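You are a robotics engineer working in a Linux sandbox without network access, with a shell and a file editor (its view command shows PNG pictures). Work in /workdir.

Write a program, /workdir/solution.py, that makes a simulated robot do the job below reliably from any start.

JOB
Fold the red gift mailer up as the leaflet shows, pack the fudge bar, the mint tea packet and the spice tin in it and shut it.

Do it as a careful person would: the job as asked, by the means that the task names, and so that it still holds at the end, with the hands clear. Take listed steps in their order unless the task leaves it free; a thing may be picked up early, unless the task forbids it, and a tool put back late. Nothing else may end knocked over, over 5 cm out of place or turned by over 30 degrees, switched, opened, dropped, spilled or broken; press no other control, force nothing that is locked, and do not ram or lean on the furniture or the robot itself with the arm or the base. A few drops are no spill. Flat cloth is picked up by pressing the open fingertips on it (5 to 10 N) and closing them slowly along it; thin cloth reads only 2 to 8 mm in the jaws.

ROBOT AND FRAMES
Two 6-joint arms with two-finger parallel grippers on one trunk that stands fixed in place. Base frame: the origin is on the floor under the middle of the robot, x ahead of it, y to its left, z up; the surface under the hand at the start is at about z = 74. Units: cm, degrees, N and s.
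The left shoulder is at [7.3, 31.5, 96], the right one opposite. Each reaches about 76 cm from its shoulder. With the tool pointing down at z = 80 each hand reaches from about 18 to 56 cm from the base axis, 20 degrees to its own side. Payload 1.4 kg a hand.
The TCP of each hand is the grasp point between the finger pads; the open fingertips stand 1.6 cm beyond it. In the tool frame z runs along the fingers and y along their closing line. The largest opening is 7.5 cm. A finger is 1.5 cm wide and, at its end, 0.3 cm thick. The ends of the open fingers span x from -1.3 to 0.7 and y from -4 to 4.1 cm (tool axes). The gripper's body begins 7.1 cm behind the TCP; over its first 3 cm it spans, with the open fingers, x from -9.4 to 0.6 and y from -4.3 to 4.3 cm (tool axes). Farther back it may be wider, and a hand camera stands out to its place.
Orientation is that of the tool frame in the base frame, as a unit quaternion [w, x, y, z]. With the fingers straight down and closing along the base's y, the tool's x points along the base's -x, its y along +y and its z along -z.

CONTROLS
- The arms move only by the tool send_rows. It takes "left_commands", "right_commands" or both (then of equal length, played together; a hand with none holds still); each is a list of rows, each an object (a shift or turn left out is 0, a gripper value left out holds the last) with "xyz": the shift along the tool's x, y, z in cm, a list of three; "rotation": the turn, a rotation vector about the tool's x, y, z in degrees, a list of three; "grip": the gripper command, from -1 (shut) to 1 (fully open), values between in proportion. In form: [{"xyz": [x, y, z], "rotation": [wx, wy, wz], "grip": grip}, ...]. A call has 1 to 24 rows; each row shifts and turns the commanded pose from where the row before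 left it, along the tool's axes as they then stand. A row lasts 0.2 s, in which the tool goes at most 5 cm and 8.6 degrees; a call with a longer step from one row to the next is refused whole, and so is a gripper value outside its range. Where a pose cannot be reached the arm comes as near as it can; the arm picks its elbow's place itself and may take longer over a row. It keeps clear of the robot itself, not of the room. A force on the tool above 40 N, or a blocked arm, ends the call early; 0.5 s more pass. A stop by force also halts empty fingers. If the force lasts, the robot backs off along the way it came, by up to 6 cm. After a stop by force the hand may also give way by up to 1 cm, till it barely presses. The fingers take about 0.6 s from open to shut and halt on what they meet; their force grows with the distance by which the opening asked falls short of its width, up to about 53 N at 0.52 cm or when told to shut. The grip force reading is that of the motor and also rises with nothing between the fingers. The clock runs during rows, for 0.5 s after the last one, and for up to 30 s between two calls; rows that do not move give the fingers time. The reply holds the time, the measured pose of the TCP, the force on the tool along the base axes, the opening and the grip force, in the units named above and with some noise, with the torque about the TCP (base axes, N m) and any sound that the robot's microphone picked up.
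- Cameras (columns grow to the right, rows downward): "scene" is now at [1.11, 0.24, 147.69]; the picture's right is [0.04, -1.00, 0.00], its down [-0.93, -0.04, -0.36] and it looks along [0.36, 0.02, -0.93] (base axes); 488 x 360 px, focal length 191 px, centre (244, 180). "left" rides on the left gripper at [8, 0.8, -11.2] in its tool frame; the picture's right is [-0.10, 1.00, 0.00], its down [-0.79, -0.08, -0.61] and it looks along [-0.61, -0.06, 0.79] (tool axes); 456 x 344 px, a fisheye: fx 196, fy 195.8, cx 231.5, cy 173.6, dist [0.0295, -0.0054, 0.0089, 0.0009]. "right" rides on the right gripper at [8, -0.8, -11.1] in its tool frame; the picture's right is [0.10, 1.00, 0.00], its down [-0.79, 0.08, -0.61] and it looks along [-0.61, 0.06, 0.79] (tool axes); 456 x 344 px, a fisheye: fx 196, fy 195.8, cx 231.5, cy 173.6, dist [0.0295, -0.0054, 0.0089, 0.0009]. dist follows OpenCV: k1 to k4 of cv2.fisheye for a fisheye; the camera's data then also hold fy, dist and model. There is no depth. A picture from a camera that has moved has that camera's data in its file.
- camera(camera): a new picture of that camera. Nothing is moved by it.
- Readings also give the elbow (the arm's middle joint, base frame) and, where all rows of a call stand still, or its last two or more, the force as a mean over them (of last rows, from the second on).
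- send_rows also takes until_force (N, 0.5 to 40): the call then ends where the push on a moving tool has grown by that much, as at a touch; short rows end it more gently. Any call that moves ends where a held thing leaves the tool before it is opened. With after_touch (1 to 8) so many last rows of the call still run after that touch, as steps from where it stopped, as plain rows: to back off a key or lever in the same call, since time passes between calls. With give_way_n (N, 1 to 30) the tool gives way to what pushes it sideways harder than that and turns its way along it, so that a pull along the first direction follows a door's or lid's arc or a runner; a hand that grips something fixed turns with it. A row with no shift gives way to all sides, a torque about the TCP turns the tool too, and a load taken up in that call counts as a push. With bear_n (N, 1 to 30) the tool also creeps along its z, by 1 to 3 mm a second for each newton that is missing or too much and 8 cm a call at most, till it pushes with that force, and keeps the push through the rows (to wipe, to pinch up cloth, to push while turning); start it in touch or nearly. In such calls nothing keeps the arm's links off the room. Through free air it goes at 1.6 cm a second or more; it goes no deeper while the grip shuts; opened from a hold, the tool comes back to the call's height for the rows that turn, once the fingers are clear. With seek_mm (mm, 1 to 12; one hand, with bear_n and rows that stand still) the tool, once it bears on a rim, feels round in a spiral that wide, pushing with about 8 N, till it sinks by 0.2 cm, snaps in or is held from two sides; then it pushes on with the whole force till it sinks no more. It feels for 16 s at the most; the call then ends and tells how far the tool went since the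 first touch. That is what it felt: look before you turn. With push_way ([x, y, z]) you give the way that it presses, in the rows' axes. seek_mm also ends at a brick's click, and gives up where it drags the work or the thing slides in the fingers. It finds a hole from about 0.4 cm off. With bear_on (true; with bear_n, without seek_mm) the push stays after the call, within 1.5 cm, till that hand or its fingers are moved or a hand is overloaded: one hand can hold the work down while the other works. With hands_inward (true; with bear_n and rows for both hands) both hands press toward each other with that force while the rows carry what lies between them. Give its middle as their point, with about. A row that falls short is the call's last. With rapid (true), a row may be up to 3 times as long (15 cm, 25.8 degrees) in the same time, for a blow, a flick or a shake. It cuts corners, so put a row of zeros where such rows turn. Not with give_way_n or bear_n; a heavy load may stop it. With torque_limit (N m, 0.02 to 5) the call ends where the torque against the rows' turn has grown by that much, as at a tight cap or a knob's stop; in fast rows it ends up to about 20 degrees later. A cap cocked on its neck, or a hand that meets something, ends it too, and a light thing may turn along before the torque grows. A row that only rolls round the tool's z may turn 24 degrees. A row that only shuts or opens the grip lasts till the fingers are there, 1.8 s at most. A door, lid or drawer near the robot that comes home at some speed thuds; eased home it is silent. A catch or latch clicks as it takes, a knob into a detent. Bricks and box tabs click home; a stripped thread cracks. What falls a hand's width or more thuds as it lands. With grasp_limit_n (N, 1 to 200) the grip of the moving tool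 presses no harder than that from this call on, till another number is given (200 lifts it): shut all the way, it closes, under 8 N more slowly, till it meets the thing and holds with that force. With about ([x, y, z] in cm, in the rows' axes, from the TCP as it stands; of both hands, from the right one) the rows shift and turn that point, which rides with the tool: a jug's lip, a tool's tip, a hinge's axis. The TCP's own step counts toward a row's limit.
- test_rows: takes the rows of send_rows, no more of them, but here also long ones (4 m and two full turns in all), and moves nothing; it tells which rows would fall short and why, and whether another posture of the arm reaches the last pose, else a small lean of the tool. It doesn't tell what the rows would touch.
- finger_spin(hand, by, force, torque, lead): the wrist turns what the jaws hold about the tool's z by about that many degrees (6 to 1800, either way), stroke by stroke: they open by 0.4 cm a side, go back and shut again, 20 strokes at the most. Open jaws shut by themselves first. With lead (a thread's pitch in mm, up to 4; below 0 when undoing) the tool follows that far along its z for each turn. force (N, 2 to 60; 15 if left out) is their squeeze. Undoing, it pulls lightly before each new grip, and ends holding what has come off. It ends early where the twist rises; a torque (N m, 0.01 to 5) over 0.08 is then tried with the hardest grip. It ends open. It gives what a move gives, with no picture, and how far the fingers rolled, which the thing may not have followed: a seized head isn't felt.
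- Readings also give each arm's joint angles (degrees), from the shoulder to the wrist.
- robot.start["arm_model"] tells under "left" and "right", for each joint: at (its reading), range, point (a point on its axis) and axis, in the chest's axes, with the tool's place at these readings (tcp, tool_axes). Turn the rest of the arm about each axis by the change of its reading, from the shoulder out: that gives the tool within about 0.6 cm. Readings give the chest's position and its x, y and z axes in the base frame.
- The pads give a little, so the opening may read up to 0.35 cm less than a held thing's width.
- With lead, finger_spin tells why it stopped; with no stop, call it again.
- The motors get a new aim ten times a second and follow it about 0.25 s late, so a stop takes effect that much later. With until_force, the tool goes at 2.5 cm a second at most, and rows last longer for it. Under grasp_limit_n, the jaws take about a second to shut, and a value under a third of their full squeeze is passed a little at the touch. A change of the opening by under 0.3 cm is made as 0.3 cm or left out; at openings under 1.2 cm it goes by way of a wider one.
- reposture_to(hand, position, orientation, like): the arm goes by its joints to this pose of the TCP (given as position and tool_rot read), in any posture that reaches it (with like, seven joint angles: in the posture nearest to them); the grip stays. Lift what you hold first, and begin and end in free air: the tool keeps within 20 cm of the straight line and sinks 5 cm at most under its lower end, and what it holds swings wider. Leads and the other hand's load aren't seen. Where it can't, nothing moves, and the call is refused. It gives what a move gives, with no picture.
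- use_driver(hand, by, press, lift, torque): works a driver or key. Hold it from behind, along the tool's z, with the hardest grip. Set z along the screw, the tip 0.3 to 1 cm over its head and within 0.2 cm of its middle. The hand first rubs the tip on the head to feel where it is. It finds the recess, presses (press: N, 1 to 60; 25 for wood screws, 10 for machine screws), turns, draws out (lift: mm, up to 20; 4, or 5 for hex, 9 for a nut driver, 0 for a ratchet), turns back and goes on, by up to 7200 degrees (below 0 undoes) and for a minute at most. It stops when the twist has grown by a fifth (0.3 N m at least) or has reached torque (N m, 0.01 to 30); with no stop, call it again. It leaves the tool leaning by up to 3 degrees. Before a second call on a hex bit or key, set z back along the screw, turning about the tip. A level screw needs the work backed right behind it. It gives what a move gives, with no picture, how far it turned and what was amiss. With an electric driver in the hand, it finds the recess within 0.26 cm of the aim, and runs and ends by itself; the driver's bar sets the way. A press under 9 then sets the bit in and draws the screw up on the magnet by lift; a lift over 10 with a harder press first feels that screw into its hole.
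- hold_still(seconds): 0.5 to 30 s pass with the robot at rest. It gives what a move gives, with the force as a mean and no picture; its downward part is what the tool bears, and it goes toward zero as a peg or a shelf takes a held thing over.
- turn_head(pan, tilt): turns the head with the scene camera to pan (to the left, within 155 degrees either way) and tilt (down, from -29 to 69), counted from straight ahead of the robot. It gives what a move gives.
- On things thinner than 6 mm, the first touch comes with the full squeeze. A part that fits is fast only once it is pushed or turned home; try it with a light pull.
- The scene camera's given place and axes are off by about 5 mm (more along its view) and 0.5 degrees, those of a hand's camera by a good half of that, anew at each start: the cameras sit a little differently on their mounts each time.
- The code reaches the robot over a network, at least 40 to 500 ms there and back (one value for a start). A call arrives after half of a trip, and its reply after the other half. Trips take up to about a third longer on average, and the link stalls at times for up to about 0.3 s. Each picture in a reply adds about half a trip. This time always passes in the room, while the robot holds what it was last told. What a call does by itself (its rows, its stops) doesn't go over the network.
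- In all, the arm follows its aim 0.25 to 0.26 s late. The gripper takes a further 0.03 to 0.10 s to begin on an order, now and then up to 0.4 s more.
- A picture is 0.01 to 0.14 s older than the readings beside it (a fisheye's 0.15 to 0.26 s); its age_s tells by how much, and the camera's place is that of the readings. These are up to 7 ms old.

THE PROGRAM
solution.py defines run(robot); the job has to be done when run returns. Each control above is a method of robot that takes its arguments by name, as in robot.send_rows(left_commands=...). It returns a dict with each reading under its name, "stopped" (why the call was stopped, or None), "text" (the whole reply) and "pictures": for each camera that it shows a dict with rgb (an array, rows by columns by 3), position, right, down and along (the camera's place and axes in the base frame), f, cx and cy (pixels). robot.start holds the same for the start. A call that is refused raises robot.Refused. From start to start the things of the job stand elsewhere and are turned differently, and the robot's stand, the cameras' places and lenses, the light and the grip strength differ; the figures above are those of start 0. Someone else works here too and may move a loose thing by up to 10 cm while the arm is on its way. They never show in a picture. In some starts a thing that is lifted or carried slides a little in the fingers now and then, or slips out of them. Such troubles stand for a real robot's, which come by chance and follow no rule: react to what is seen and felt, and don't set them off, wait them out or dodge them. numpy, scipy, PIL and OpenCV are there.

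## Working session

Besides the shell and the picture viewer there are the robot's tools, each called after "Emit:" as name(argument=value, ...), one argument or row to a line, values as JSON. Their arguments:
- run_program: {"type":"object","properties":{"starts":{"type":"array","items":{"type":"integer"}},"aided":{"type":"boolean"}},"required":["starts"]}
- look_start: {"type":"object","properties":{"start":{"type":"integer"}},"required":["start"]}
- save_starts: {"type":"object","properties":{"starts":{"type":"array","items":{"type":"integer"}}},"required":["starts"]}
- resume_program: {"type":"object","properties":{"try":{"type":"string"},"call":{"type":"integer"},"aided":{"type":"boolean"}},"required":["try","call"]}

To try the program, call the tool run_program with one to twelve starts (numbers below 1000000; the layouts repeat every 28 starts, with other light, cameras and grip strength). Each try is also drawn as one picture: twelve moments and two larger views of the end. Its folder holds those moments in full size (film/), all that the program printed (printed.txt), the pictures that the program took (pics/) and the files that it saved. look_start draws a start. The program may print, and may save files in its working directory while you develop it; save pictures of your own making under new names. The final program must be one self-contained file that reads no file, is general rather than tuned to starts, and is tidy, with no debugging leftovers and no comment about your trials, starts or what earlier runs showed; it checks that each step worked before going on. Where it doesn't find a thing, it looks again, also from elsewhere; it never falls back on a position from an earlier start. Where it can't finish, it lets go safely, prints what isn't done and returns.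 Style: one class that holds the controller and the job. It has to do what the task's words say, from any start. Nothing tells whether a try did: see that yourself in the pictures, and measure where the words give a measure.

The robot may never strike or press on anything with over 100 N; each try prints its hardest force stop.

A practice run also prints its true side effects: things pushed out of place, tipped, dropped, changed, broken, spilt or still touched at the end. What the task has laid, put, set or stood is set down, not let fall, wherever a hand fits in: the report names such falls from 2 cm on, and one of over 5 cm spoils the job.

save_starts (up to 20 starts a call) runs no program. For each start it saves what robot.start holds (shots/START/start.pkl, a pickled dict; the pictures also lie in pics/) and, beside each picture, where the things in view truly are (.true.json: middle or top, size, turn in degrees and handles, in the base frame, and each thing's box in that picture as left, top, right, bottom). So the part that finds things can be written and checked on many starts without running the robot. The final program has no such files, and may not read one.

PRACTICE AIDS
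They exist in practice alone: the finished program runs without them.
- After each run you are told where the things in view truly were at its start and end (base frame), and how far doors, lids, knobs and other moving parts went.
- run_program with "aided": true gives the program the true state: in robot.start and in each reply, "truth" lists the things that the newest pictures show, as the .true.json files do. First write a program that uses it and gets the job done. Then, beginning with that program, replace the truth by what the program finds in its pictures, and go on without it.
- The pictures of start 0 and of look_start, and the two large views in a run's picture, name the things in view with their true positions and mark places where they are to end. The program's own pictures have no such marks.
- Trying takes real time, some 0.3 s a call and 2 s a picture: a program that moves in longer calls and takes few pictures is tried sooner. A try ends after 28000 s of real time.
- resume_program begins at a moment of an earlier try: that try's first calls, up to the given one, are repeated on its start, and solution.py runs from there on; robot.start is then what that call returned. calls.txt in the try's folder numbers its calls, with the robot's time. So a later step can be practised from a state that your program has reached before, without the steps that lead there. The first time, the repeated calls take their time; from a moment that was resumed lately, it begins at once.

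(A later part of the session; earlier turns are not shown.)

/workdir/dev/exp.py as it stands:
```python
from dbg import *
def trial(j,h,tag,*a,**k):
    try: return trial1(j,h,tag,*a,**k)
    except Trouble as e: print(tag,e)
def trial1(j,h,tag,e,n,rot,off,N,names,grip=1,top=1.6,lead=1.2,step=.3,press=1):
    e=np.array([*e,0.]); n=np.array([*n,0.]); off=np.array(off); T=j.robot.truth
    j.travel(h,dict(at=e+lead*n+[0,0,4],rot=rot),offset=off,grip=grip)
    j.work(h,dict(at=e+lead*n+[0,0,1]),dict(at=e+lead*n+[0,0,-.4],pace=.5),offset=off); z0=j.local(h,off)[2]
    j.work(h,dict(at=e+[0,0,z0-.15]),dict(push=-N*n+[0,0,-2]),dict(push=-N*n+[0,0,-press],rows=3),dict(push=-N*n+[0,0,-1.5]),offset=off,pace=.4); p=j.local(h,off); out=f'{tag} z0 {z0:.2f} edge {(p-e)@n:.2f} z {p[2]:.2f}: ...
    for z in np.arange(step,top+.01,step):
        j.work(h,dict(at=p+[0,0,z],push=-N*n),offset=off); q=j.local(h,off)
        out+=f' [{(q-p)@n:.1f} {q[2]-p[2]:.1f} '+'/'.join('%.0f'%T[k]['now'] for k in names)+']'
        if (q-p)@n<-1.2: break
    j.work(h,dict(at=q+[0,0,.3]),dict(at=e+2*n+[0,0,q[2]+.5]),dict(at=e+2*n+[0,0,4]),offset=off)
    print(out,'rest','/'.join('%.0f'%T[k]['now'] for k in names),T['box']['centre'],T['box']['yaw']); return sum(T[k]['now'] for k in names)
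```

```bash
cd /workdir; awk '/>> the right side is not latched/{f=1} f' runs/101_start80/out.txt | grep -v "^==" | cut -c1-200 | head -60
```

```text
374 >> the right side is not latched | 41.1,0.3,74.2 -92 t0 front=85 back=88 lid=10 flap=10? lbe=-34? rfe=90 rbe=89
376 seated d 24.2,-3.0,-0.0 at 24.1,-3.3,0.2 F 7,-7,5 | 41.1,0.3,74.2 -92 t0 front=85 back=88 lid=10 flap=10? lbe=-34? rfe=90 rbe=89
377 lifted d 21.1,-3.0,6.1 at 21.5,-3.4,6.1 F 4,5,2 | 41.1,0.3,74.2 -92 t0 front=85 back=88 lid=10 flap=10? lbe=-34? rfe=90 rbe=89 rt=16 ri=34
384 L crease_side<close_side [lid-4 rbe+7] | 41.1,0.3,74.2 -92 t0 front=85 back=88 lid=10 flap=7? lbe=-32 rfe=90 rbe=89 rt=3 ri=14
384 >> the right side is not latched | 41.1,0.3,74.2 -92 t0 front=85 back=88 lid=10 flap=7? lbe=-32 rfe=90 rbe=89 ro=6 rt=-11 ri=14
389 L straighten_front<close_side [-0.2,-0.3,-0.1 rbe+7 ro-6 rt+11] | 41.1,0.3,74.2 -92 t0 front=88 back=88 lid=10 flap=5? lbe=-32 rfe=90 rbe=89 ro=6 rt=-12 ri=14
391 under d 19.0,-2.3,1.1 at 19.2,-2.9,0.9 F 4,2,-5 | 41.1,0.3,74.2 -92 t0 front=88 back=88 lid=10 flap=5? lbe=-32? rfe=90 rbe=89 ro=7 rt=11 ri=26
392 up d 10.0,-2.3,6.6 at 11.0,-2.3,5.9 F 8,4,-0 | 41.2,0.5,74.2 -91 t0 front=88 back=88 lid=10 flap=5? lbe=-32? rfe=90 rbe=89 ro=70 rt=-8
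392 TROUBLE the right hand is caught | 41.2,0.5,74.2 -91 t0 front=88 back=88 lid=10 flap=5? lbe=-32? rfe=90 rbe=89 ro=70 rt=-8
401 L insist<insist [ri+5] | 41.1,0.5,74.1 -92 t0 front=75 back=88 lid=9 flap=3? lbe=-32 rfe=89 rbe=96? ro=32 ri=10
401 >> the right side is not latched | 41.1,0.5,74.1 -92 t0 front=75 back=88 lid=9 flap=3? lbe=-32 rfe=89 rbe=96? ro=32 ri=10
405 L take_front<close_side [] | 41.1,0.5,74.1 -92 t0 front=74 back=89 lid=10 lbe=-32 rfe=90 rbe=97? rw=2? ro=30? ri=13?
412 L take_front<close_side [-0.5,-0.2,0.6 rbe+5] | 39.9,0.0,74.2 -91 t0 front=86 back=88 lid=9 lbe=-32 rfe=90 rbe=89 rw=2? ro=32 ri=12?
412 front held 0.2 d -3.4,-6.3,4.2 at -3.7,-5.9,4.1 F 1,2,12 | 39.9,0.0,74.2 -91 t0 front=86 back=88 lid=9 lbe=-32 rfe=90 rbe=89 rw=2? ro=32 ri=12?
414 under d 19.0,-2.3,1.1 at 19.0,-2.8,1.1 F 3,3,-4 | 39.9,0.0,74.1 -91 t0 front=86 back=88 lid=9 lbe=-32? rfe=90 rbe=89 rw=2? ro=32 ri=10
415 up d 10.0,-2.3,6.6 at 11.2,-2.3,5.8 F 10,5,1 | 40.0,0.1,74.2 -90 t0 front=86 back=88 lid=9 lbe=-32? rfe=90 rbe=89 ro=70 rt=-7 ri=-2
415 TROUBLE the right hand is caught | 40.0,0.1,74.2 -90 t0 front=86 back=88 lid=9 lbe=-32? rfe=90 rbe=89 ro=70 rt=-7 ri=-2
424 L insist<insist [front+4] | 39.8,0.2,74.1 -90 t0 front=76 back=87 lid=13 lbe=-32 rfe=89 rbe=94? ro=34 ri=9
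424 >> the right side is not latched | 39.8,0.2,74.1 -90 t0 front=76 back=87 lid=13 lbe=-32 rfe=89 rbe=94? ro=34 ri=9
428 L take_front<close_side [lbe-4] | 39.8,0.2,74.1 -90 t0 front=74 back=89 lid=9 lbe=-32 rfe=89 rbe=96? rw=2? ro=32? ri=11?
434 L take_front<close_side [-0.5,-0.1,0.4 rbe+6] | 40.3,0.2,74.2 -90 t0 front=87 back=89 lid=9 lbe=-32 rfe=89 rbe=89 rw=2? ro=33 ri=11?
434 front held 0.2 d -3.4,-6.2,4.2 at -3.7,-5.9,4.1 F 3,-0,14 | 40.3,0.2,74.2 -90 t0 front=87 back=89 lid=9 lbe=-32 rfe=89 rbe=89 rw=2? ro=33 ri=11?
436 under d 19.0,-2.3,1.1 at 18.9,-2.8,1.0 F 2,3,-4 | 40.3,0.2,74.2 -90 t0 front=87 back=89 lid=9 lbe=-32 rfe=89 rbe=89 rw=2? ro=33 ri=9
437 up d 10.0,-2.3,6.6 at 11.0,-2.3,5.8 F 10,5,0 | 40.4,0.4,74.2 -89 t1 front=87 back=89 lid=9 lbe=-32? rfe=89 rbe=89 ro=70 rt=-7 ri=-2
437 TROUBLE the right hand is caught | 40.4,0.4,74.2 -89 t1 front=87 back=89 lid=9 lbe=-32? rfe=89 rbe=89 ro=70 rt=-7 ri=-2
446 L insist<insist [] | 40.3,0.3,74.1 -90 t0 front=75 back=88 lid=11 lbe=-32 rfe=89 rbe=95? ro=35 ri=8
446 >> the right side is not latched | 40.3,0.3,74.1 -90 t0 front=75 back=88 lid=11 lbe=-32 rfe=89 rbe=95? ro=35 ri=8
450 L take_front<close_side [-0.3,0.1,-0.0 rfe-4] | 40.3,0.3,74.1 -90 t0 front=74 back=89 lid=9 lbe=-32 rfe=89 rbe=96? rw=2? ro=33? ri=11?
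457 L take_front<close_side [-0.5,-0.1,0.5 rfe-5 rbe+4] | 39.8,0.0,74.2 -90 t0 front=86 back=89 lid=9 lbe=-32 rfe=89 rbe=89 rw=2? ro=34 ri=11?
457 front held 0.24 d -3.3,-6.2,4.2 at -3.7,-5.9,4.0 F 2,2,10 | 39.8,0.0,74.2 -90 t0 front=86 back=89 lid=9 lbe=-32 rfe=89 rbe=89 rw=2? ro=34 ri=11?
STOP 459 stopped in row 5 (right hand): the force on the tool passed  [0.0, 0.9, 1.9] [-1.7, 3.3, 1.2]
459 TROUBLE stopped in row 5 (right hand): the force on the tool passed its limit at 40 N (the readings are from after the stop); the commanded pose is now the measured one | 39.8,0.0,74.1 -90 t0 fron
470 L insist<insist [rfe-5] | 39.6,-0.1,74.1 -91 t0 front=75 back=88 lid=12 flap=-2? lbe=-32 rfe=89 rbe=93? ro=34 ri=8
470 >> the right side is not latched | 39.6,-0.1,74.1 -91 t0 front=75 back=88 lid=12 flap=-2? lbe=-32 rfe=89 rbe=93? ro=34 ri=8
474 L take_front<close_side [-0.4,0.2,-0.0 rfe-6] | 39.6,-0.1,74.1 -91 t0 front=74 back=89 lid=9 lbe=-33 rfe=89 rbe=94? rw=2? ro=32? ri=11?
480 L take_front<close_side [-0.5,-0.1,0.5 rfe-6] | 39.9,0.0,74.2 -91 t0 front=87 back=89 lid=9 flap=-2? lbe=-33 rfe=89 rbe=89 rw=2? ro=34 ri=11?
480 front held 0.24 d -3.5,-6.0,4.2 at -3.5,-5.9,4.0 F 4,1,14 | 39.9,0.0,74.2 -91 t0 front=87 back=89 lid=9 flap=-2? lbe=-33 rfe=89 rbe=89 rw=2? ro=34 ri=11?
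482 under d 19.0,-2.3,1.1 at 18.8,-2.7,1.1 F 3,3,-4 | 39.9,0.0,74.2 -91 t0 front=87 back=89 lid=9 flap=-2? lbe=-33 rfe=89 rbe=89 rw=2? ro=34 ri=8
483 up d 10.0,-2.3,6.6 at 11.1,-2.1,5.9 F 10,4,0 | 40.0,0.2,74.2 -90 t0 front=87 back=89 lid=9 flap=-2? lbe=-33? rfe=89 rbe=89 ro=70 rt=-7 ri=-2
483 TROUBLE the right hand is caught | 40.0,0.2,74.2 -90 t0 front=87 back=89 lid=9 flap=-2? lbe=-33? rfe=89 rbe=89 ro=70 rt=-7 ri=-2
492 L insist<insist [-0.4,0.1,0.0 rfe-6] | 39.9,0.1,74.1 -91 t0 front=75 back=89 lid=9 flap=-2? lbe=-33 rfe=89 rbe=90? ro=36 ri=8
ine 32, in job
def job(j): j.patience=5; j.do_job()
  
  File "/workdir/dev/sol.py", line 2044, in do_job
self.insist(f'the {hand} side is not latched', lambda: hand in self.done, self.close_side, hand, tries=6)

  File "/workdir/dev/dbg.py", line 80, in insist
MailerJob.insist(s,what,done,step2,*a,**k)

  File "/workdir/dev/sol.py", line 1974, in insist
raise Trouble(what)
sol.Trouble: the right side is not latched
```

```bash
cd /workdir; ls; ls v | head -30; wc -l src/*.py; cp v/final_099.py solution.py; ls runs | tail -20
```

```text
dev
f.sh
geo.py
last.sh
pics
res.sh
runs
shots
show.sh
solution.py
src
start0
sum.sh
v
a.png
b.png
c.png
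final_099.py
mosaic.png
   195 src/00_head.py
   221 src/10_arm.py
   409 src/20_see.py
    98 src/25_table.py
    89 src/30_start.py
   136 src/35_push.py
   420 src/40_fold.py
   240 src/50_pack.py
   135 src/60_shut.py
   128 src/70_job.py
  2071 total
100_start38
100_start39
100_start40
100_start43
100_start44
100_start47
100_start52
100_start53
101_start56
101_start57
101_start58
101_start63
101_start64
101_start69
101_start70
101_start73
101_start74
101_start76
101_start80
101_start82
```

```bash
cd /workdir; cat src/40_fold.py
```

```text
    # ---------------------------------------------------------------- holding and lifting panels

    def hold(self, hand, x, y, rot, grip=-1, force=21.):
        """Pins the mailer to the table with the fingertips, no harder than the soft arm can bear."""
        if self.local(OTHER[hand])[0] < 12:
            self.park(OTHER[hand])
        self.travel(hand, dict(at=(x, y, self.headroom()), rot=rot), offset=NOSE, grip=grip)
        q = self.route(hand, [self.placed(hand, dict(at=(x, y, 0)))], NOSE)[-1][0]
        force = min(force, 11.8 / np.linalg.norm(self.compliance(hand, q, NOSE)[2]))
        self.work(hand, dict(at=(x, y, 2.3)), dict(at=(x, y, .3), pace=.5), dict(push=(0, 0, -force)), offset=NOSE)
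        self.pinned[hand] = -force * UP, NOSE
        self.expect_tip(False)
        before = self.x[:2].copy()
        self.look(1.5)
        self.log(f'hold {force:.0f}', hand, NOSE)
        if np.linalg.norm(self.x[:2] - before) > 2.5:
            raise Trouble('the blank has moved')

    def headroom(self):
        """The height at which the fingers pass over the base, which the lid's weight may tip up."""
        return 14. if self.angle('front') > 45 else 9.

    def unhold(self, hand):
        self.pinned.pop(hand, None)
        x, y, _ = self.local(hand, NOSE)
        self.work(hand, dict(at=(x, y, .5)), dict(at=(x, y, self.headroom())), offset=NOSE)

    def wait(self, seconds):
        self.note(self.robot.hold_still(seconds=seconds))

    def urge(self, hand, stop, offset, most, step=2.):
        """Pushes harder and harder, up to some force, while a stiff crease keeps the finger short of a stop."""
        way = unit(stop['push'])
        for force in np.arange(np.linalg.norm(stop['push']), most, step):
            if (stop['at'] - self.local(hand, offset)) @ way > .15:
                self.work(hand, dict(stop, push=force * way, rows=3), offset=offset)

    def review(self, name, rest):
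        """Aims farther next time if a crease was bent, but sprang back to less than it should rest at."""
        short = rest - self.angle(name)
        self.beyond[name] += np.clip(short / .62, 0, 9) * (short < 35)

    def lag(self, hand, offset=TIP):
        """How far card keeps a finger from where it was sent."""
        offset = np.asarray(offset) * [1, SIDE[hand], 1]
        p, rot = self.chain(hand, self.goal[hand])[:2]
        return np.linalg.norm(p + rot @ offset - self.point(hand, offset))

    def check(self, hand, offset, most):
        if self.lag(hand, offset) > most:
            raise Trouble(f'the {hand} hand is caught')

    def seat(self, hand, edge, outward, rot, offset, force):
        """Sets a fingertip on the table and presses it on a flat panel's edge, to lift that by friction."""
        start = edge + .9 * outward
        self.travel(hand, dict(at=start + [0, 0, 5], rot=rot), offset=offset, grip=1)
        self.work(hand, dict(at=start + [0, 0, 1.6]), dict(at=start, pace=.4), dict(push=(0, 0, -5), rows=2),
                  dict(at=edge, push=-3 * outward - 4 * UP, rows=3), dict(push=-force * outward - 6 * UP, rows=3),
                  dict(push=-force * outward, rows=2), offset=offset)
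        self.log('seated', hand, offset)

    def hook_stop(self, edge, axes, side, moment, reach, depth, tilt):
        """Where a finger goes to bear on the far edge of a panel that turns about x: on its pad, or, steeper, its tip.

        side is 1 for a panel behind its crease and -1 for one in front, reach its length and tilt the pad's lean.
        """
        along = side * axes[:, 1]
        slope = np.degrees(np.arctan2(along[2], side * along[1])) % 360
        if 85 - tilt < slope < 300:
            return dict(at=edge - depth * along, push=moment / (reach - depth) * axes[:, 2], pace=1.2)
        down, rise = np.array([0, -side * np.tan(np.radians(tilt)), -1]), np.radians(tilt + 5)
        force = moment / reach / np.sin(np.radians(slope) + rise) + np.interp(slope, (20, 55), (2.5, 0)) * (moment > 0)
        return dict(at=edge + down * np.clip(edge[2] - .1, 0, depth), pace=1,
                    push=min(force, 7) * np.array([0, -side * np.cos(rise), np.sin(rise)]))

    # ---------------------------------------------------------------- front and back walls

    def wing_stop(self, back, load=1., tip=0., moment=22., depth=2.):
        """The stop that holds the back wall at an angle by the root of a wing, with the base tipped forward."""
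        edge, axes = bent('lid', (9.9, 22.85, 0), back=back, lid=self.angle('lid') + 9 * load)
        pivot, tipped = np.array([0, -5.65, 0]), about((1, 0, 0), tip)
        stop = self.hook_stop(pivot + tipped @ (edge - pivot), tipped @ axes, 1, moment * load, 17.4, depth, 5)
        return dict(stop, rot=about(UP, -np.interp(stop['at'][1], (10, 21), (0, 20))) @ aim(0, 40, 5))

    def hook_wing(self, hand):
        stop = self.wing_stop(self.angle('back'), 0)
        behind = stop['at'] + [.8, 2, 0]
        self.travel(hand, dict(at=behind + [6, -1, 3], rot=stop['rot']), offset=FAR_PAD, grip=1)
        self.work(hand, dict(at=behind, pace=1.2), stop, dict(push=(0, np.interp(self.angle('back'), (10, 40), (-3, -1)), 0), rows=2),
                  offset=FAR_PAD)

    def leave_wing(self, hand, stops):
        """Lets the lid back along some stops, and draws the hand off to the side."""
        stops = [dict(stop, push=(0, 0, 0), pace=2) for stop in stops]
        last = stops[-1]['at']
        self.work(hand, *stops, dict(at=last + [1, 1.5, 0]), dict(at=last + [11, 1.5, 3]), offset=FAR_PAD)

    def crease_back(self, hand, force=6.):
        """Lifts the lid by friction on a wing's edge, so that its creases keep a bend."""
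        self.hold(OTHER[hand], 0, -2.5, aim(0, 35))
        edge, outward = np.array([10.2, 22.66, 0]), heading(70.3)
        self.seat(hand, edge, outward, about(UP, -20) @ aim(0, 40, 5), FAR_PAD, force)
        stops = []
        for angle in (2, 5, 9, 14, 20, 26, 32, 38, 44):
            at = bent('lid', edge, back=angle, lid=min(.4 * angle, 9))[0]
            inward = min(force, 1.3 / np.tan(np.radians(max(angle - 6, 1))))
            upward = 1.3 * bent('back', edge, back=1.1 * angle)[1][:, 2]
            stops.append(dict(at=at, push=upward - inward * unit(at * [0, 1, 1] + [6, -5.65, 0]), pace=.7))
        self.work(hand, *stops, offset=FAR_PAD)
        self.log('lifted', hand, FAR_PAD)
        self.wait(3)
        at = self.local(hand, FAR_PAD)
        self.work(hand, dict(at=at + [0, 1, 0]), dict(at=at + [4, 2, 0]), dict(at=at + [12, 0, 2]), offset=FAR_PAD)
        self.expect(7, back=13, lid=0)
        self.look()
        self.unhold(OTHER[hand])

    def crease_front(self, hand):
        """Pins the front wall and lifts the rest of the blank by a wing, so that the front crease keeps a bend."""
        def lifted(angle, radius, pull):
            outward, onward = heading(angle)[[2, 0, 1]], heading(angle + 90)[[2, 0, 1]]
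            return dict(at=[9.9, -5.65, 0] + radius * outward, push=pull * (outward + .5 * onward), pace=1)

        self.hold(OTHER[hand], 0, -7.8, aim(0, 25))
        back, shut = self.angle('back'), FAR_PAD * [1, .02, 1]
        self.hook_wing(hand)
        stops = [self.wing_stop(angle, 1, tip, 18, 3) for angle, tip in ((back + 2, 0), (20, 0), (30, 0), (42, 1), (52, 2), (62, 3))]
        self.work(hand, *stops, dict(stops[-1], pad=shut), offset=FAR_PAD)
        self.set_grip(hand, -1, grasp_limit_n=30)
        self.log(f"wing held {self.reading[hand + '_gripper_width']}", hand, shut)
        self.work(hand, lifted(52, 22.8, 2), lifted(62, 23.6, 2.5), lifted(73, 24, 2.5), offset=shut)
        self.log('tipped', hand, shut)
        self.wait(4)
        self.work(hand, lifted(58, 23.6, 1), offset=shut)
        self.unhold(OTHER[hand])
        self.work(hand, dict(lifted(54, 23.6, 0), pad=FAR_PAD), offset=shut, grasp_limit_n=200)
        self.leave_wing(hand, [self.wing_stop(angle, 0, tip) for angle, tip in ((30, 22), (24, 12), (18, 5), (15, 0))])
        self.expect(8, front=20, back=22)
        self.look(2)

    def front_stop(self, angle, moment=22.):
        edge, axes = bent('front', (4, -12.95, 0), front=angle)
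        tilt, depth = np.interp(angle, (25, 70), (3, 12)), np.clip(edge[2] - .4, .3, 1.7)
        return dict(self.hook_stop(edge, axes, -1, moment, 7.3, depth, tilt), rot=about(UP, tilt - 12) @ aim(0, 25, -tilt))

    def fold_front(self, hand):
        """Sweeps the front wall well past upright, since it springs back."""
        self.hold(OTHER[hand], 4, 3.6, aim(0, 35, 8))
        start, target = self.angle('front'), 138 + self.beyond['front']
        if start < 8:
            return self.unhold(OTHER[hand])
        first = self.front_stop(start, 0)
        self.travel(hand, dict(first, at=(23, -6, 12)), dict(first, at=first['at'] + [0, -.3, 6]), offset=NEAR_PAD, grip=1)
        self.work(hand, dict(at=first['at'] + [0, -1.2, 2.5]), dict(at=first['at'] + [0, -1.2, 0], pace=1), dict(first, pace=.6),
                  dict(push=(0, 3, 0), rows=2),
                  *[self.front_stop(angle) for angle in np.linspace(start + 5, target, 14)], offset=NEAR_PAD)
        self.urge(hand, self.front_stop(target), NEAR_PAD, 9)
        self.log('over', hand, NEAR_PAD)
        self.wait(8)
        self.log('held', hand, NEAR_PAD)
        stops = [self.front_stop(angle, 0) for angle in np.linspace(target, 55, 6)]
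        self.work(hand, *stops, dict(at=stops[-1]['at'] + [3, -1, 7]), dict(at=(20, -10, 14)), offset=NEAR_PAD)
        self.expect(8, front=78)
        self.look()
        self.review('front', 80)
        self.unhold(OTHER[hand])

    def sweep_wing(self, hand, target):
        start = self.angle('back')
        self.hook_wing(hand)
        self.work(hand, self.wing_stop(start + 3), *[self.wing_stop(angle) for angle in np.linspace(start + 14, target, 10)],
                  offset=FAR_PAD)
        self.log('swept', hand, FAR_PAD)

    def raise_back(self, hand, target=72):
        """Sweeps the back wall up by a wing, as far as the lid keeps clear of a hand on the base."""
        self.hold(OTHER[hand], 4, -1.5, aim(0, 35))
        self.sweep_wing(hand, target)
        self.wait(3)
        self.leave_wing(hand, [self.wing_stop(angle, 0) for angle in np.linspace(target, .5 * target, 6)])
        self.expect(9, back=32)
        self.expect(4, lid=self.angle('lid'))
        self.look()
        self.unhold(OTHER[hand])

    def back_stop(self, angle, moment=24.):
        at, axes = bent('back', (7, 11.7, -.3), back=angle)
        return dict(at=at, push=moment / 6 * axes[:, 2], pace=1)

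    def fold_back(self, hand):
        """Sweeps the back wall over by a wing, then slides down onto the wall itself and presses it nearly flat."""
        self.hold(OTHER[hand], 20.6, 0, aim(-90), grip=.2, force=26)
        self.hooked, target = hand, 155 + self.beyond['back']
        self.sweep_wing(hand, 130)
        at, axes = bent('lid', (7, 19, -.3), back=132, lid=self.angle('lid') + 9)
        self.work(hand, dict(self.wing_stop(130), pad=NOSE), dict(at=at, push=1.8 * axes[:, 2], pace=1), self.back_stop(134),
                  offset=FAR_PAD)
        self.log('slid', hand, NOSE)
        self.work(hand, *[self.back_stop(angle) for angle in np.linspace(140, target, 4)], offset=NOSE)
        self.log('over', hand, NOSE)
        self.urge(hand, self.back_stop(target), NOSE, 22)
        self.log(f'urged {np.linalg.norm(self.force[hand]):.0f}', hand, NOSE)
        self.wait(8)
        stops = [dict(self.back_stop(angle, 0), rot=aim(0, 45, lean)) for angle, lean in ((145, 5), (130, 8), (115, 15))]
        self.work(hand, *stops, dict(self.back_stop(115), at=stops[-1]['at'] + [4, 0, 0], push=(0, 0, 0)), offset=NOSE)
        self.log('back', hand, NOSE)
        self.work(hand, dict(at=(17, 5, 7)), dict(at=(22, 3, 10), rot=aim(0, 40)), offset=NOSE)
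        self.expect(8, back=92)
        self.expect(4, lid=0)
        self.expect(6, front=self.angle('front') + 5)
        for side in HANDS:
            self.expect(15, side, back_ear=-22)
        self.look(1)
        self.review('back', 92)
        self.unhold(OTHER[hand])

    # ---------------------------------------------------------------- ears and sides

    def take_front(self, hand, force=14.):
        """Holds the mailer by its front wall, upright and pressed on the table, and draws it to the best place."""
        if self.front_holder == hand:
            return
        if SIDE[hand] * self.x[1] < -9:
            self.take_front(OTHER[hand])
        self.free_hands()
        rot = aim(0, 38, self.angle('front') - 87 if self.done else -3)
        self.travel(hand, dict(at=(18, -6, 14), rot=rot), grip=.2)
        self.look(1)
        y = bent('front', (0, -11.5, 0), front=self.angle('front'))[0][1]
        upright = y if self.done else -5.9
        self.work(hand, dict(at=(4, y, 9.5)), dict(at=(3.2, y, 4.2), pace=1.2), dict(at=(3.2, upright, 4.2), pace=.5))
        self.set_grip(hand, -1, grasp_limit_n=200)
        self.front_holder = hand
        if np.abs(self.x[:2] - BOX_PLACE).max() > 1 or abs(np.cos(self.x[5])) > .04:
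            self.x[[0, 1, 5]] = *BOX_PLACE, -np.pi / 2
            self.work(hand, dict(at=(3.2, upright, 4.2), rot=rot, pace=.7))
        self.work(hand, dict(push=(0, 0, -force)))
        self.pinned[hand] = -force * UP, TIP
        self.expect(3, front=self.angle('front') if self.done else 87)
        self.look(1)
        self.log(f"front held {self.reading[hand + '_gripper_width']}", hand)

    def straighten_front(self):
        """Turns the hand on the front wall about that wall's crease, till the wall stands upright."""
        hand, (origin, axes) = self.front_holder, self.ground()
        p, rot = self.chain(hand, self.joints(hand))[:2]
        crease, swing = origin + axes @ [0, -5.65, 0], about(-axes[:, 0], min(88 - self.angle('front'), 7))
        self.move(hand, dict(at=crease + swing @ (p + rot @ TIP - crease), rot=swing @ rot, push=self.pinned[hand][0], rows=4))
        self.expect(3, front=87.5)
        self.look(1)

    def leave_front(self):
        hand, self.front_holder = self.front_holder, None
        self.pinned.pop(hand, None)
        x, y, z = self.local(hand)
        self.work(hand, dict(at=(x, y, z)))
        self.set_grip(hand, .2)
        self.work(hand, dict(at=(x + 1, y - .5, 9.5)), dict(at=(18, y, 14)))
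        if not self.done:
            self.expect(6, front=80)

    def free_hands(self):
        if self.front_holder:
            self.leave_front()
        self.park(*HANDS)

    def ear_stop(self, wall, angle, load=1.):
        """The finger bears low on the ear, where it bends the wall least."""
        side, height = -1 if wall == 'front' else 1, 1.3
        at, axes = bent(wall + '_ear', (13, side * (5.65 + height), -.6), **{wall: self.angle(wall), wall + '_ear': angle})
        yaw = np.interp(angle, (60, 150), (0, -25) if wall == 'back' else (0, -6))
        push = np.interp(angle, (80, 130), (2.4, 1.8)) * (axes[:, 2] + np.interp(angle, (50, 110), (.1, -.3)) * UP)
        return dict(at=at, rot=about(UP, yaw) @ aim(-90, 60), push=load * push, pace=1)

    def lean_back(self, hand):
        """Leans the back wall outward a little, so that its ears don't drag on the flat sides."""
        self.travel(hand, dict(at=(18, 0, 9), rot=about(UP, -50) @ aim(-90, 58)), grip=-1)
        self.work(hand, dict(at=(7, 1.5, 6)), dict(at=(7, 6.6, 5.3), pace=1), dict(at=(7, 2, 6)), dict(at=(20, 1, 9)))
        self.expect(6, back=min(self.angle('back') - 8, 80))
        self.look()

    def fold_ear(self, hand, wall):
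        """Pokes an ear round, well into the box, since it springs back."""
        self.take_front(OTHER[hand])
        if wall == 'back' and self.angle('back') > 84:
            self.lean_back(hand)
        name = f'{hand} {wall} ear'
        start, target = self.angle(name), 156 + min(self.beyond[name], 14)
        first = self.ear_stop(wall, start - 8, 0)
        first['at'] += [0, (-1 if wall == 'front' else 1) * (1.5 - 1.5 * np.sin(np.radians(min(start, 0)))), 0]
        self.travel(hand, dict(first, at=first['at'] + [7, 0, 3]), grip=-1)
        stops = [self.ear_stop(wall, angle) for angle in np.linspace(start, target - 12, 10)]
        self.work(hand, dict(first, pace=1.5), *stops[:6])
        if self.lag(hand) > 2.2:
            self.work(hand, dict(at=self.local(hand) + [9, 0, 2]))
            self.expect(4, back=self.angle('back') + 8 * (wall == 'back'))
            return self.look()
        self.work(hand, *stops[6:])
        self.urge(hand, self.ear_stop(wall, target, .6), TIP, 4, .5)
        self.log('over', hand)
        self.wait(6)
        self.log('held', hand)
        short = max(self.lag(hand) - 1, 0)
        stops = [dict(self.ear_stop(wall, angle, 0), pace=2) for angle in np.linspace(target - 20, 75, 4)]
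        self.work(hand, *stops, dict(at=stops[-1]['at'] + [9, 0, 3]))
        self.expect(6 + 4 * short, hand, **{wall + '_ear': max(93 - 25 * short, 50)})
        if wall == 'back' and not self.done:
            self.expect(5, back=self.angle('back') - 3)
        self.look()
        self.review(name, 92)

    def crease_side(self, hand, target=57., force=7., y=-3.):
        """Lifts a side's far edge by friction, so that it stays high enough for a finger to get under."""
        def stop(angle, along, across):
            at, axes = bent('inner', (24.2, y, .1), top=.27 * angle, inner=.73 * angle)
            return dict(at=at, rot=aim(-90, 9, -angle / 4), push=across * axes[:, 2] - along * axes[:, 0], pace=.6)

        pad = np.array([.1, -3.75, 1.6])
        self.seat(hand, np.array([24.2, y, 0]), np.array([1, 0, 0]), aim(-90, 9), pad, force)
        self.work(hand, *[stop(angle, np.interp(angle, (20, 55), (force, 3)), 1.9) for angle in np.linspace(4, target, 9)], offset=pad)
        self.log('lifted', hand, pad)
        self.wait(3)
        self.work(hand, *[dict(stop(angle, 0, 0), pace=1.5) for angle in (.7 * target, .4 * target)], offset=pad)
        self.work(hand, dict(at=self.local(hand, pad) + [8, 0, 1]), dict(at=(33, y, 8)), offset=pad)
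        self.expect(10, hand, inner=20)
        self.expect(2, hand, top=0, outer=0)
        self.look()

    def open_wing(self, hand):
        """Pushes a wing and then the lid backward, out of the way of the rising side."""
        def stop(x, lid, wing, force=0.):
            at, _ = bent('wing', (x, 19, .7), back=self.angle('back'), lid=lid, wing=wing)
            return dict(at=at, rot=about(UP, -5 if x > 9 else -15) @ aim(-120, 68), push=(0, force, 0), pace=1)

        lid = self.angle('lid')
        first = stop(13, lid, max(self.angle(hand + ' wing'), 5) + 25)
        self.travel(hand, dict(first, at=first['at'] + [9, -1, 0]), grip=-1)
        self.work(hand, dict(first, pace=2), stop(13, lid, 0), stop(13, min(lid, 0), -28, 1))
        self.log('opened', hand)
        self.work(hand, stop(12, lid + 6, 0), stop(7.2, lid + 6, 0), stop(7.2, -14, 0, 2.5))
        self.log('leaned', hand)
        self.work(hand, stop(7.2, 12, 0), dict(at=first['at'] + [9, 0, 0]))
        self.expect(7, hand, wing=-8)
        self.expect(5, lid=-5)
        self.look()

    def straighten_back(self, hand):
        """Pushes the back wall nearly upright again from under the wing; its crease's friction keeps it there."""
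        behind = bent('back', (0, 9.1, -2.2), back=max(self.angle('back'), 65))[0][1]
        last = dict(at=np.array([7.6, 6.7 - np.radians(self.beyond['upright']) * 3.3, 3.3]), push=np.array([0, -1.5, 0]), pace=.7)
        self.travel(hand, dict(at=(17, 1, 7), rot=about(UP, 2) @ aim(-90, 73)), grip=-1)
        self.work(hand, dict(at=(11.5, behind, 3.7), pace=1.5), dict(at=(7.6, behind, 3.3), pace=1.5), last)
        self.urge(hand, last, TIP, 4, 1)
        self.log('straight', hand)
        self.work(hand, dict(at=(7.6, 8, 3.3)), dict(at=(11.5, 8, 3.7)), dict(at=(20, -1, 8)))
        self.expect(5, back=87)
        self.look()
        self.beyond['upright'] += np.clip(87 - self.angle('back'), -4, 4)

    def roll_side(self, hand, y=-2.3):
        """Raises an outer wall, then rolls its inner wall over between the fingers and squeezes it home."""
        def under(outer, radius):
            at, axes = bent('outer', (9.33 + radius, y, -.2), outer=outer)
            return dict(at=at, push=14 / radius * axes[:, 2], pace=.9)

        def over(roll, top, radius, lean, width=0.):
            way, face = heading(90 + roll)[[0, 2, 1]], heading(roll)[[0, 2, 1]]
            at = np.array([9.33, y, 7.45]) + .68 * heading(90 + top)[[0, 2, 1]] + radius * way + CARD / 2 * face
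            width = max(width, (9.55 - at[0]) / np.cos(np.radians(lean)))
            return dict(at=at, rot=aim(-90, lean, -21), pad=np.array([0, width / 2, 1.6]), pace=.7,
                        push=-face * np.interp(roll, (10, 35), (2, 15 / (radius + .6))) * [roll < 90, 0, 1])

        self.travel(hand, dict(at=(29, y, 3), rot=aim(-90, 55, -20)), grip=-1)
        self.work(hand, dict(at=(25, y, .9)), dict(at=(19, y, 1.1), pace=1.5))
        self.log('under', hand)
        self.work(hand, *[under(*stage) for stage in ((25, 8), (38, 6.5), (50, 6), (62, 6), (75, 6), (87, 6.5))])
        self.log('up', hand)
        self.check(hand, TIP, 1)
        last = TIP
        for stage in ((8, 0, 1.5, 55, 3), (35, 20, 1.6, 50, 3.5), (55, 38, 1.6, 42, 3.5), (75, 55, 1.6, 32, 3.5),
                      (100, 75, 1.7, 20), (120, 85, 2.2, 12), (135, 88, 3.5, 8), (150, 88, 4.5, 3, 3.3)):
            stop = over(*stage)
            self.work(hand, stop, offset=last)
            last = stop['pad']
            self.log(f"{stage[0]} {self.reading[hand + '_gripper_width']}", hand, last)
            self.check(hand, last, 2)
        self.work(hand, dict(at=(8.2, -1.3, 1.1), rot=aim(-90, 0, -21), pace=.6))
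        self.set_grip(hand, -1, grasp_limit_n=30)
        self.work(hand, dict(at=(8.6, -1.3, 1.1), rows=6))
        self.log(f"squeezed {self.reading[hand + '_gripper_width']}", hand)

    def latch_side(self, hand, clicks):
        """Pinches a rolled side, which brings its tabs over their slots, and draws it down till they click."""
        grasp = dict(at=(8.8, -1.3, 3.6), rot=aim(-90, 0, -21))
        squeeze = 5
        for _ in range(3):
            self.set_grip(hand, -.45)
            self.work(hand, dict(grasp, pace=1.5))
            self.set_grip(hand, -1, grasp_limit_n=squeeze)
            self.wait(1)
            self.log(f"pinch {squeeze} {self.reading[hand + '_finger_force']}", hand)
            for force in (8, 14, 20, 24, 28, 32):
                if self.clicks < clicks + 2 and self.local(hand)[2] > 2:
                    self.work(hand, dict(grasp, push=-force * UP, rows=3))
            self.log(f"drawn {np.linalg.norm(self.force[hand]):.0f} {self.reading[hand + '_gripper_width']} {self.reading[hand + '_finger_force']}", hand)
            squeeze += 3 * (self.local(hand)[2] <= 2)
            self.work(hand, dict(at=self.local(hand), rows=2))
            if self.clicks > clicks:
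                break
        x = self.local(hand)[0] + .1
        self.set_grip(hand, -.3, grasp_limit_n=200)
        self.work(hand, dict(at=(x, -1.3, 9.5)), dict(at=(x + 1, -1.5, 11)), dict(at=(22, -4, 13)))
        if self.clicks > clicks:
            self.done.add(hand)
            self.expect(.5, hand, outer=89.7, top=80.5, inner=99, front_ear=89.5, back_ear=89.5)
            self.expect(1, front=89.5, back=89.5)
        else:
            self.expect(8, hand, outer=88, top=65, inner=112)
        self.look()
```

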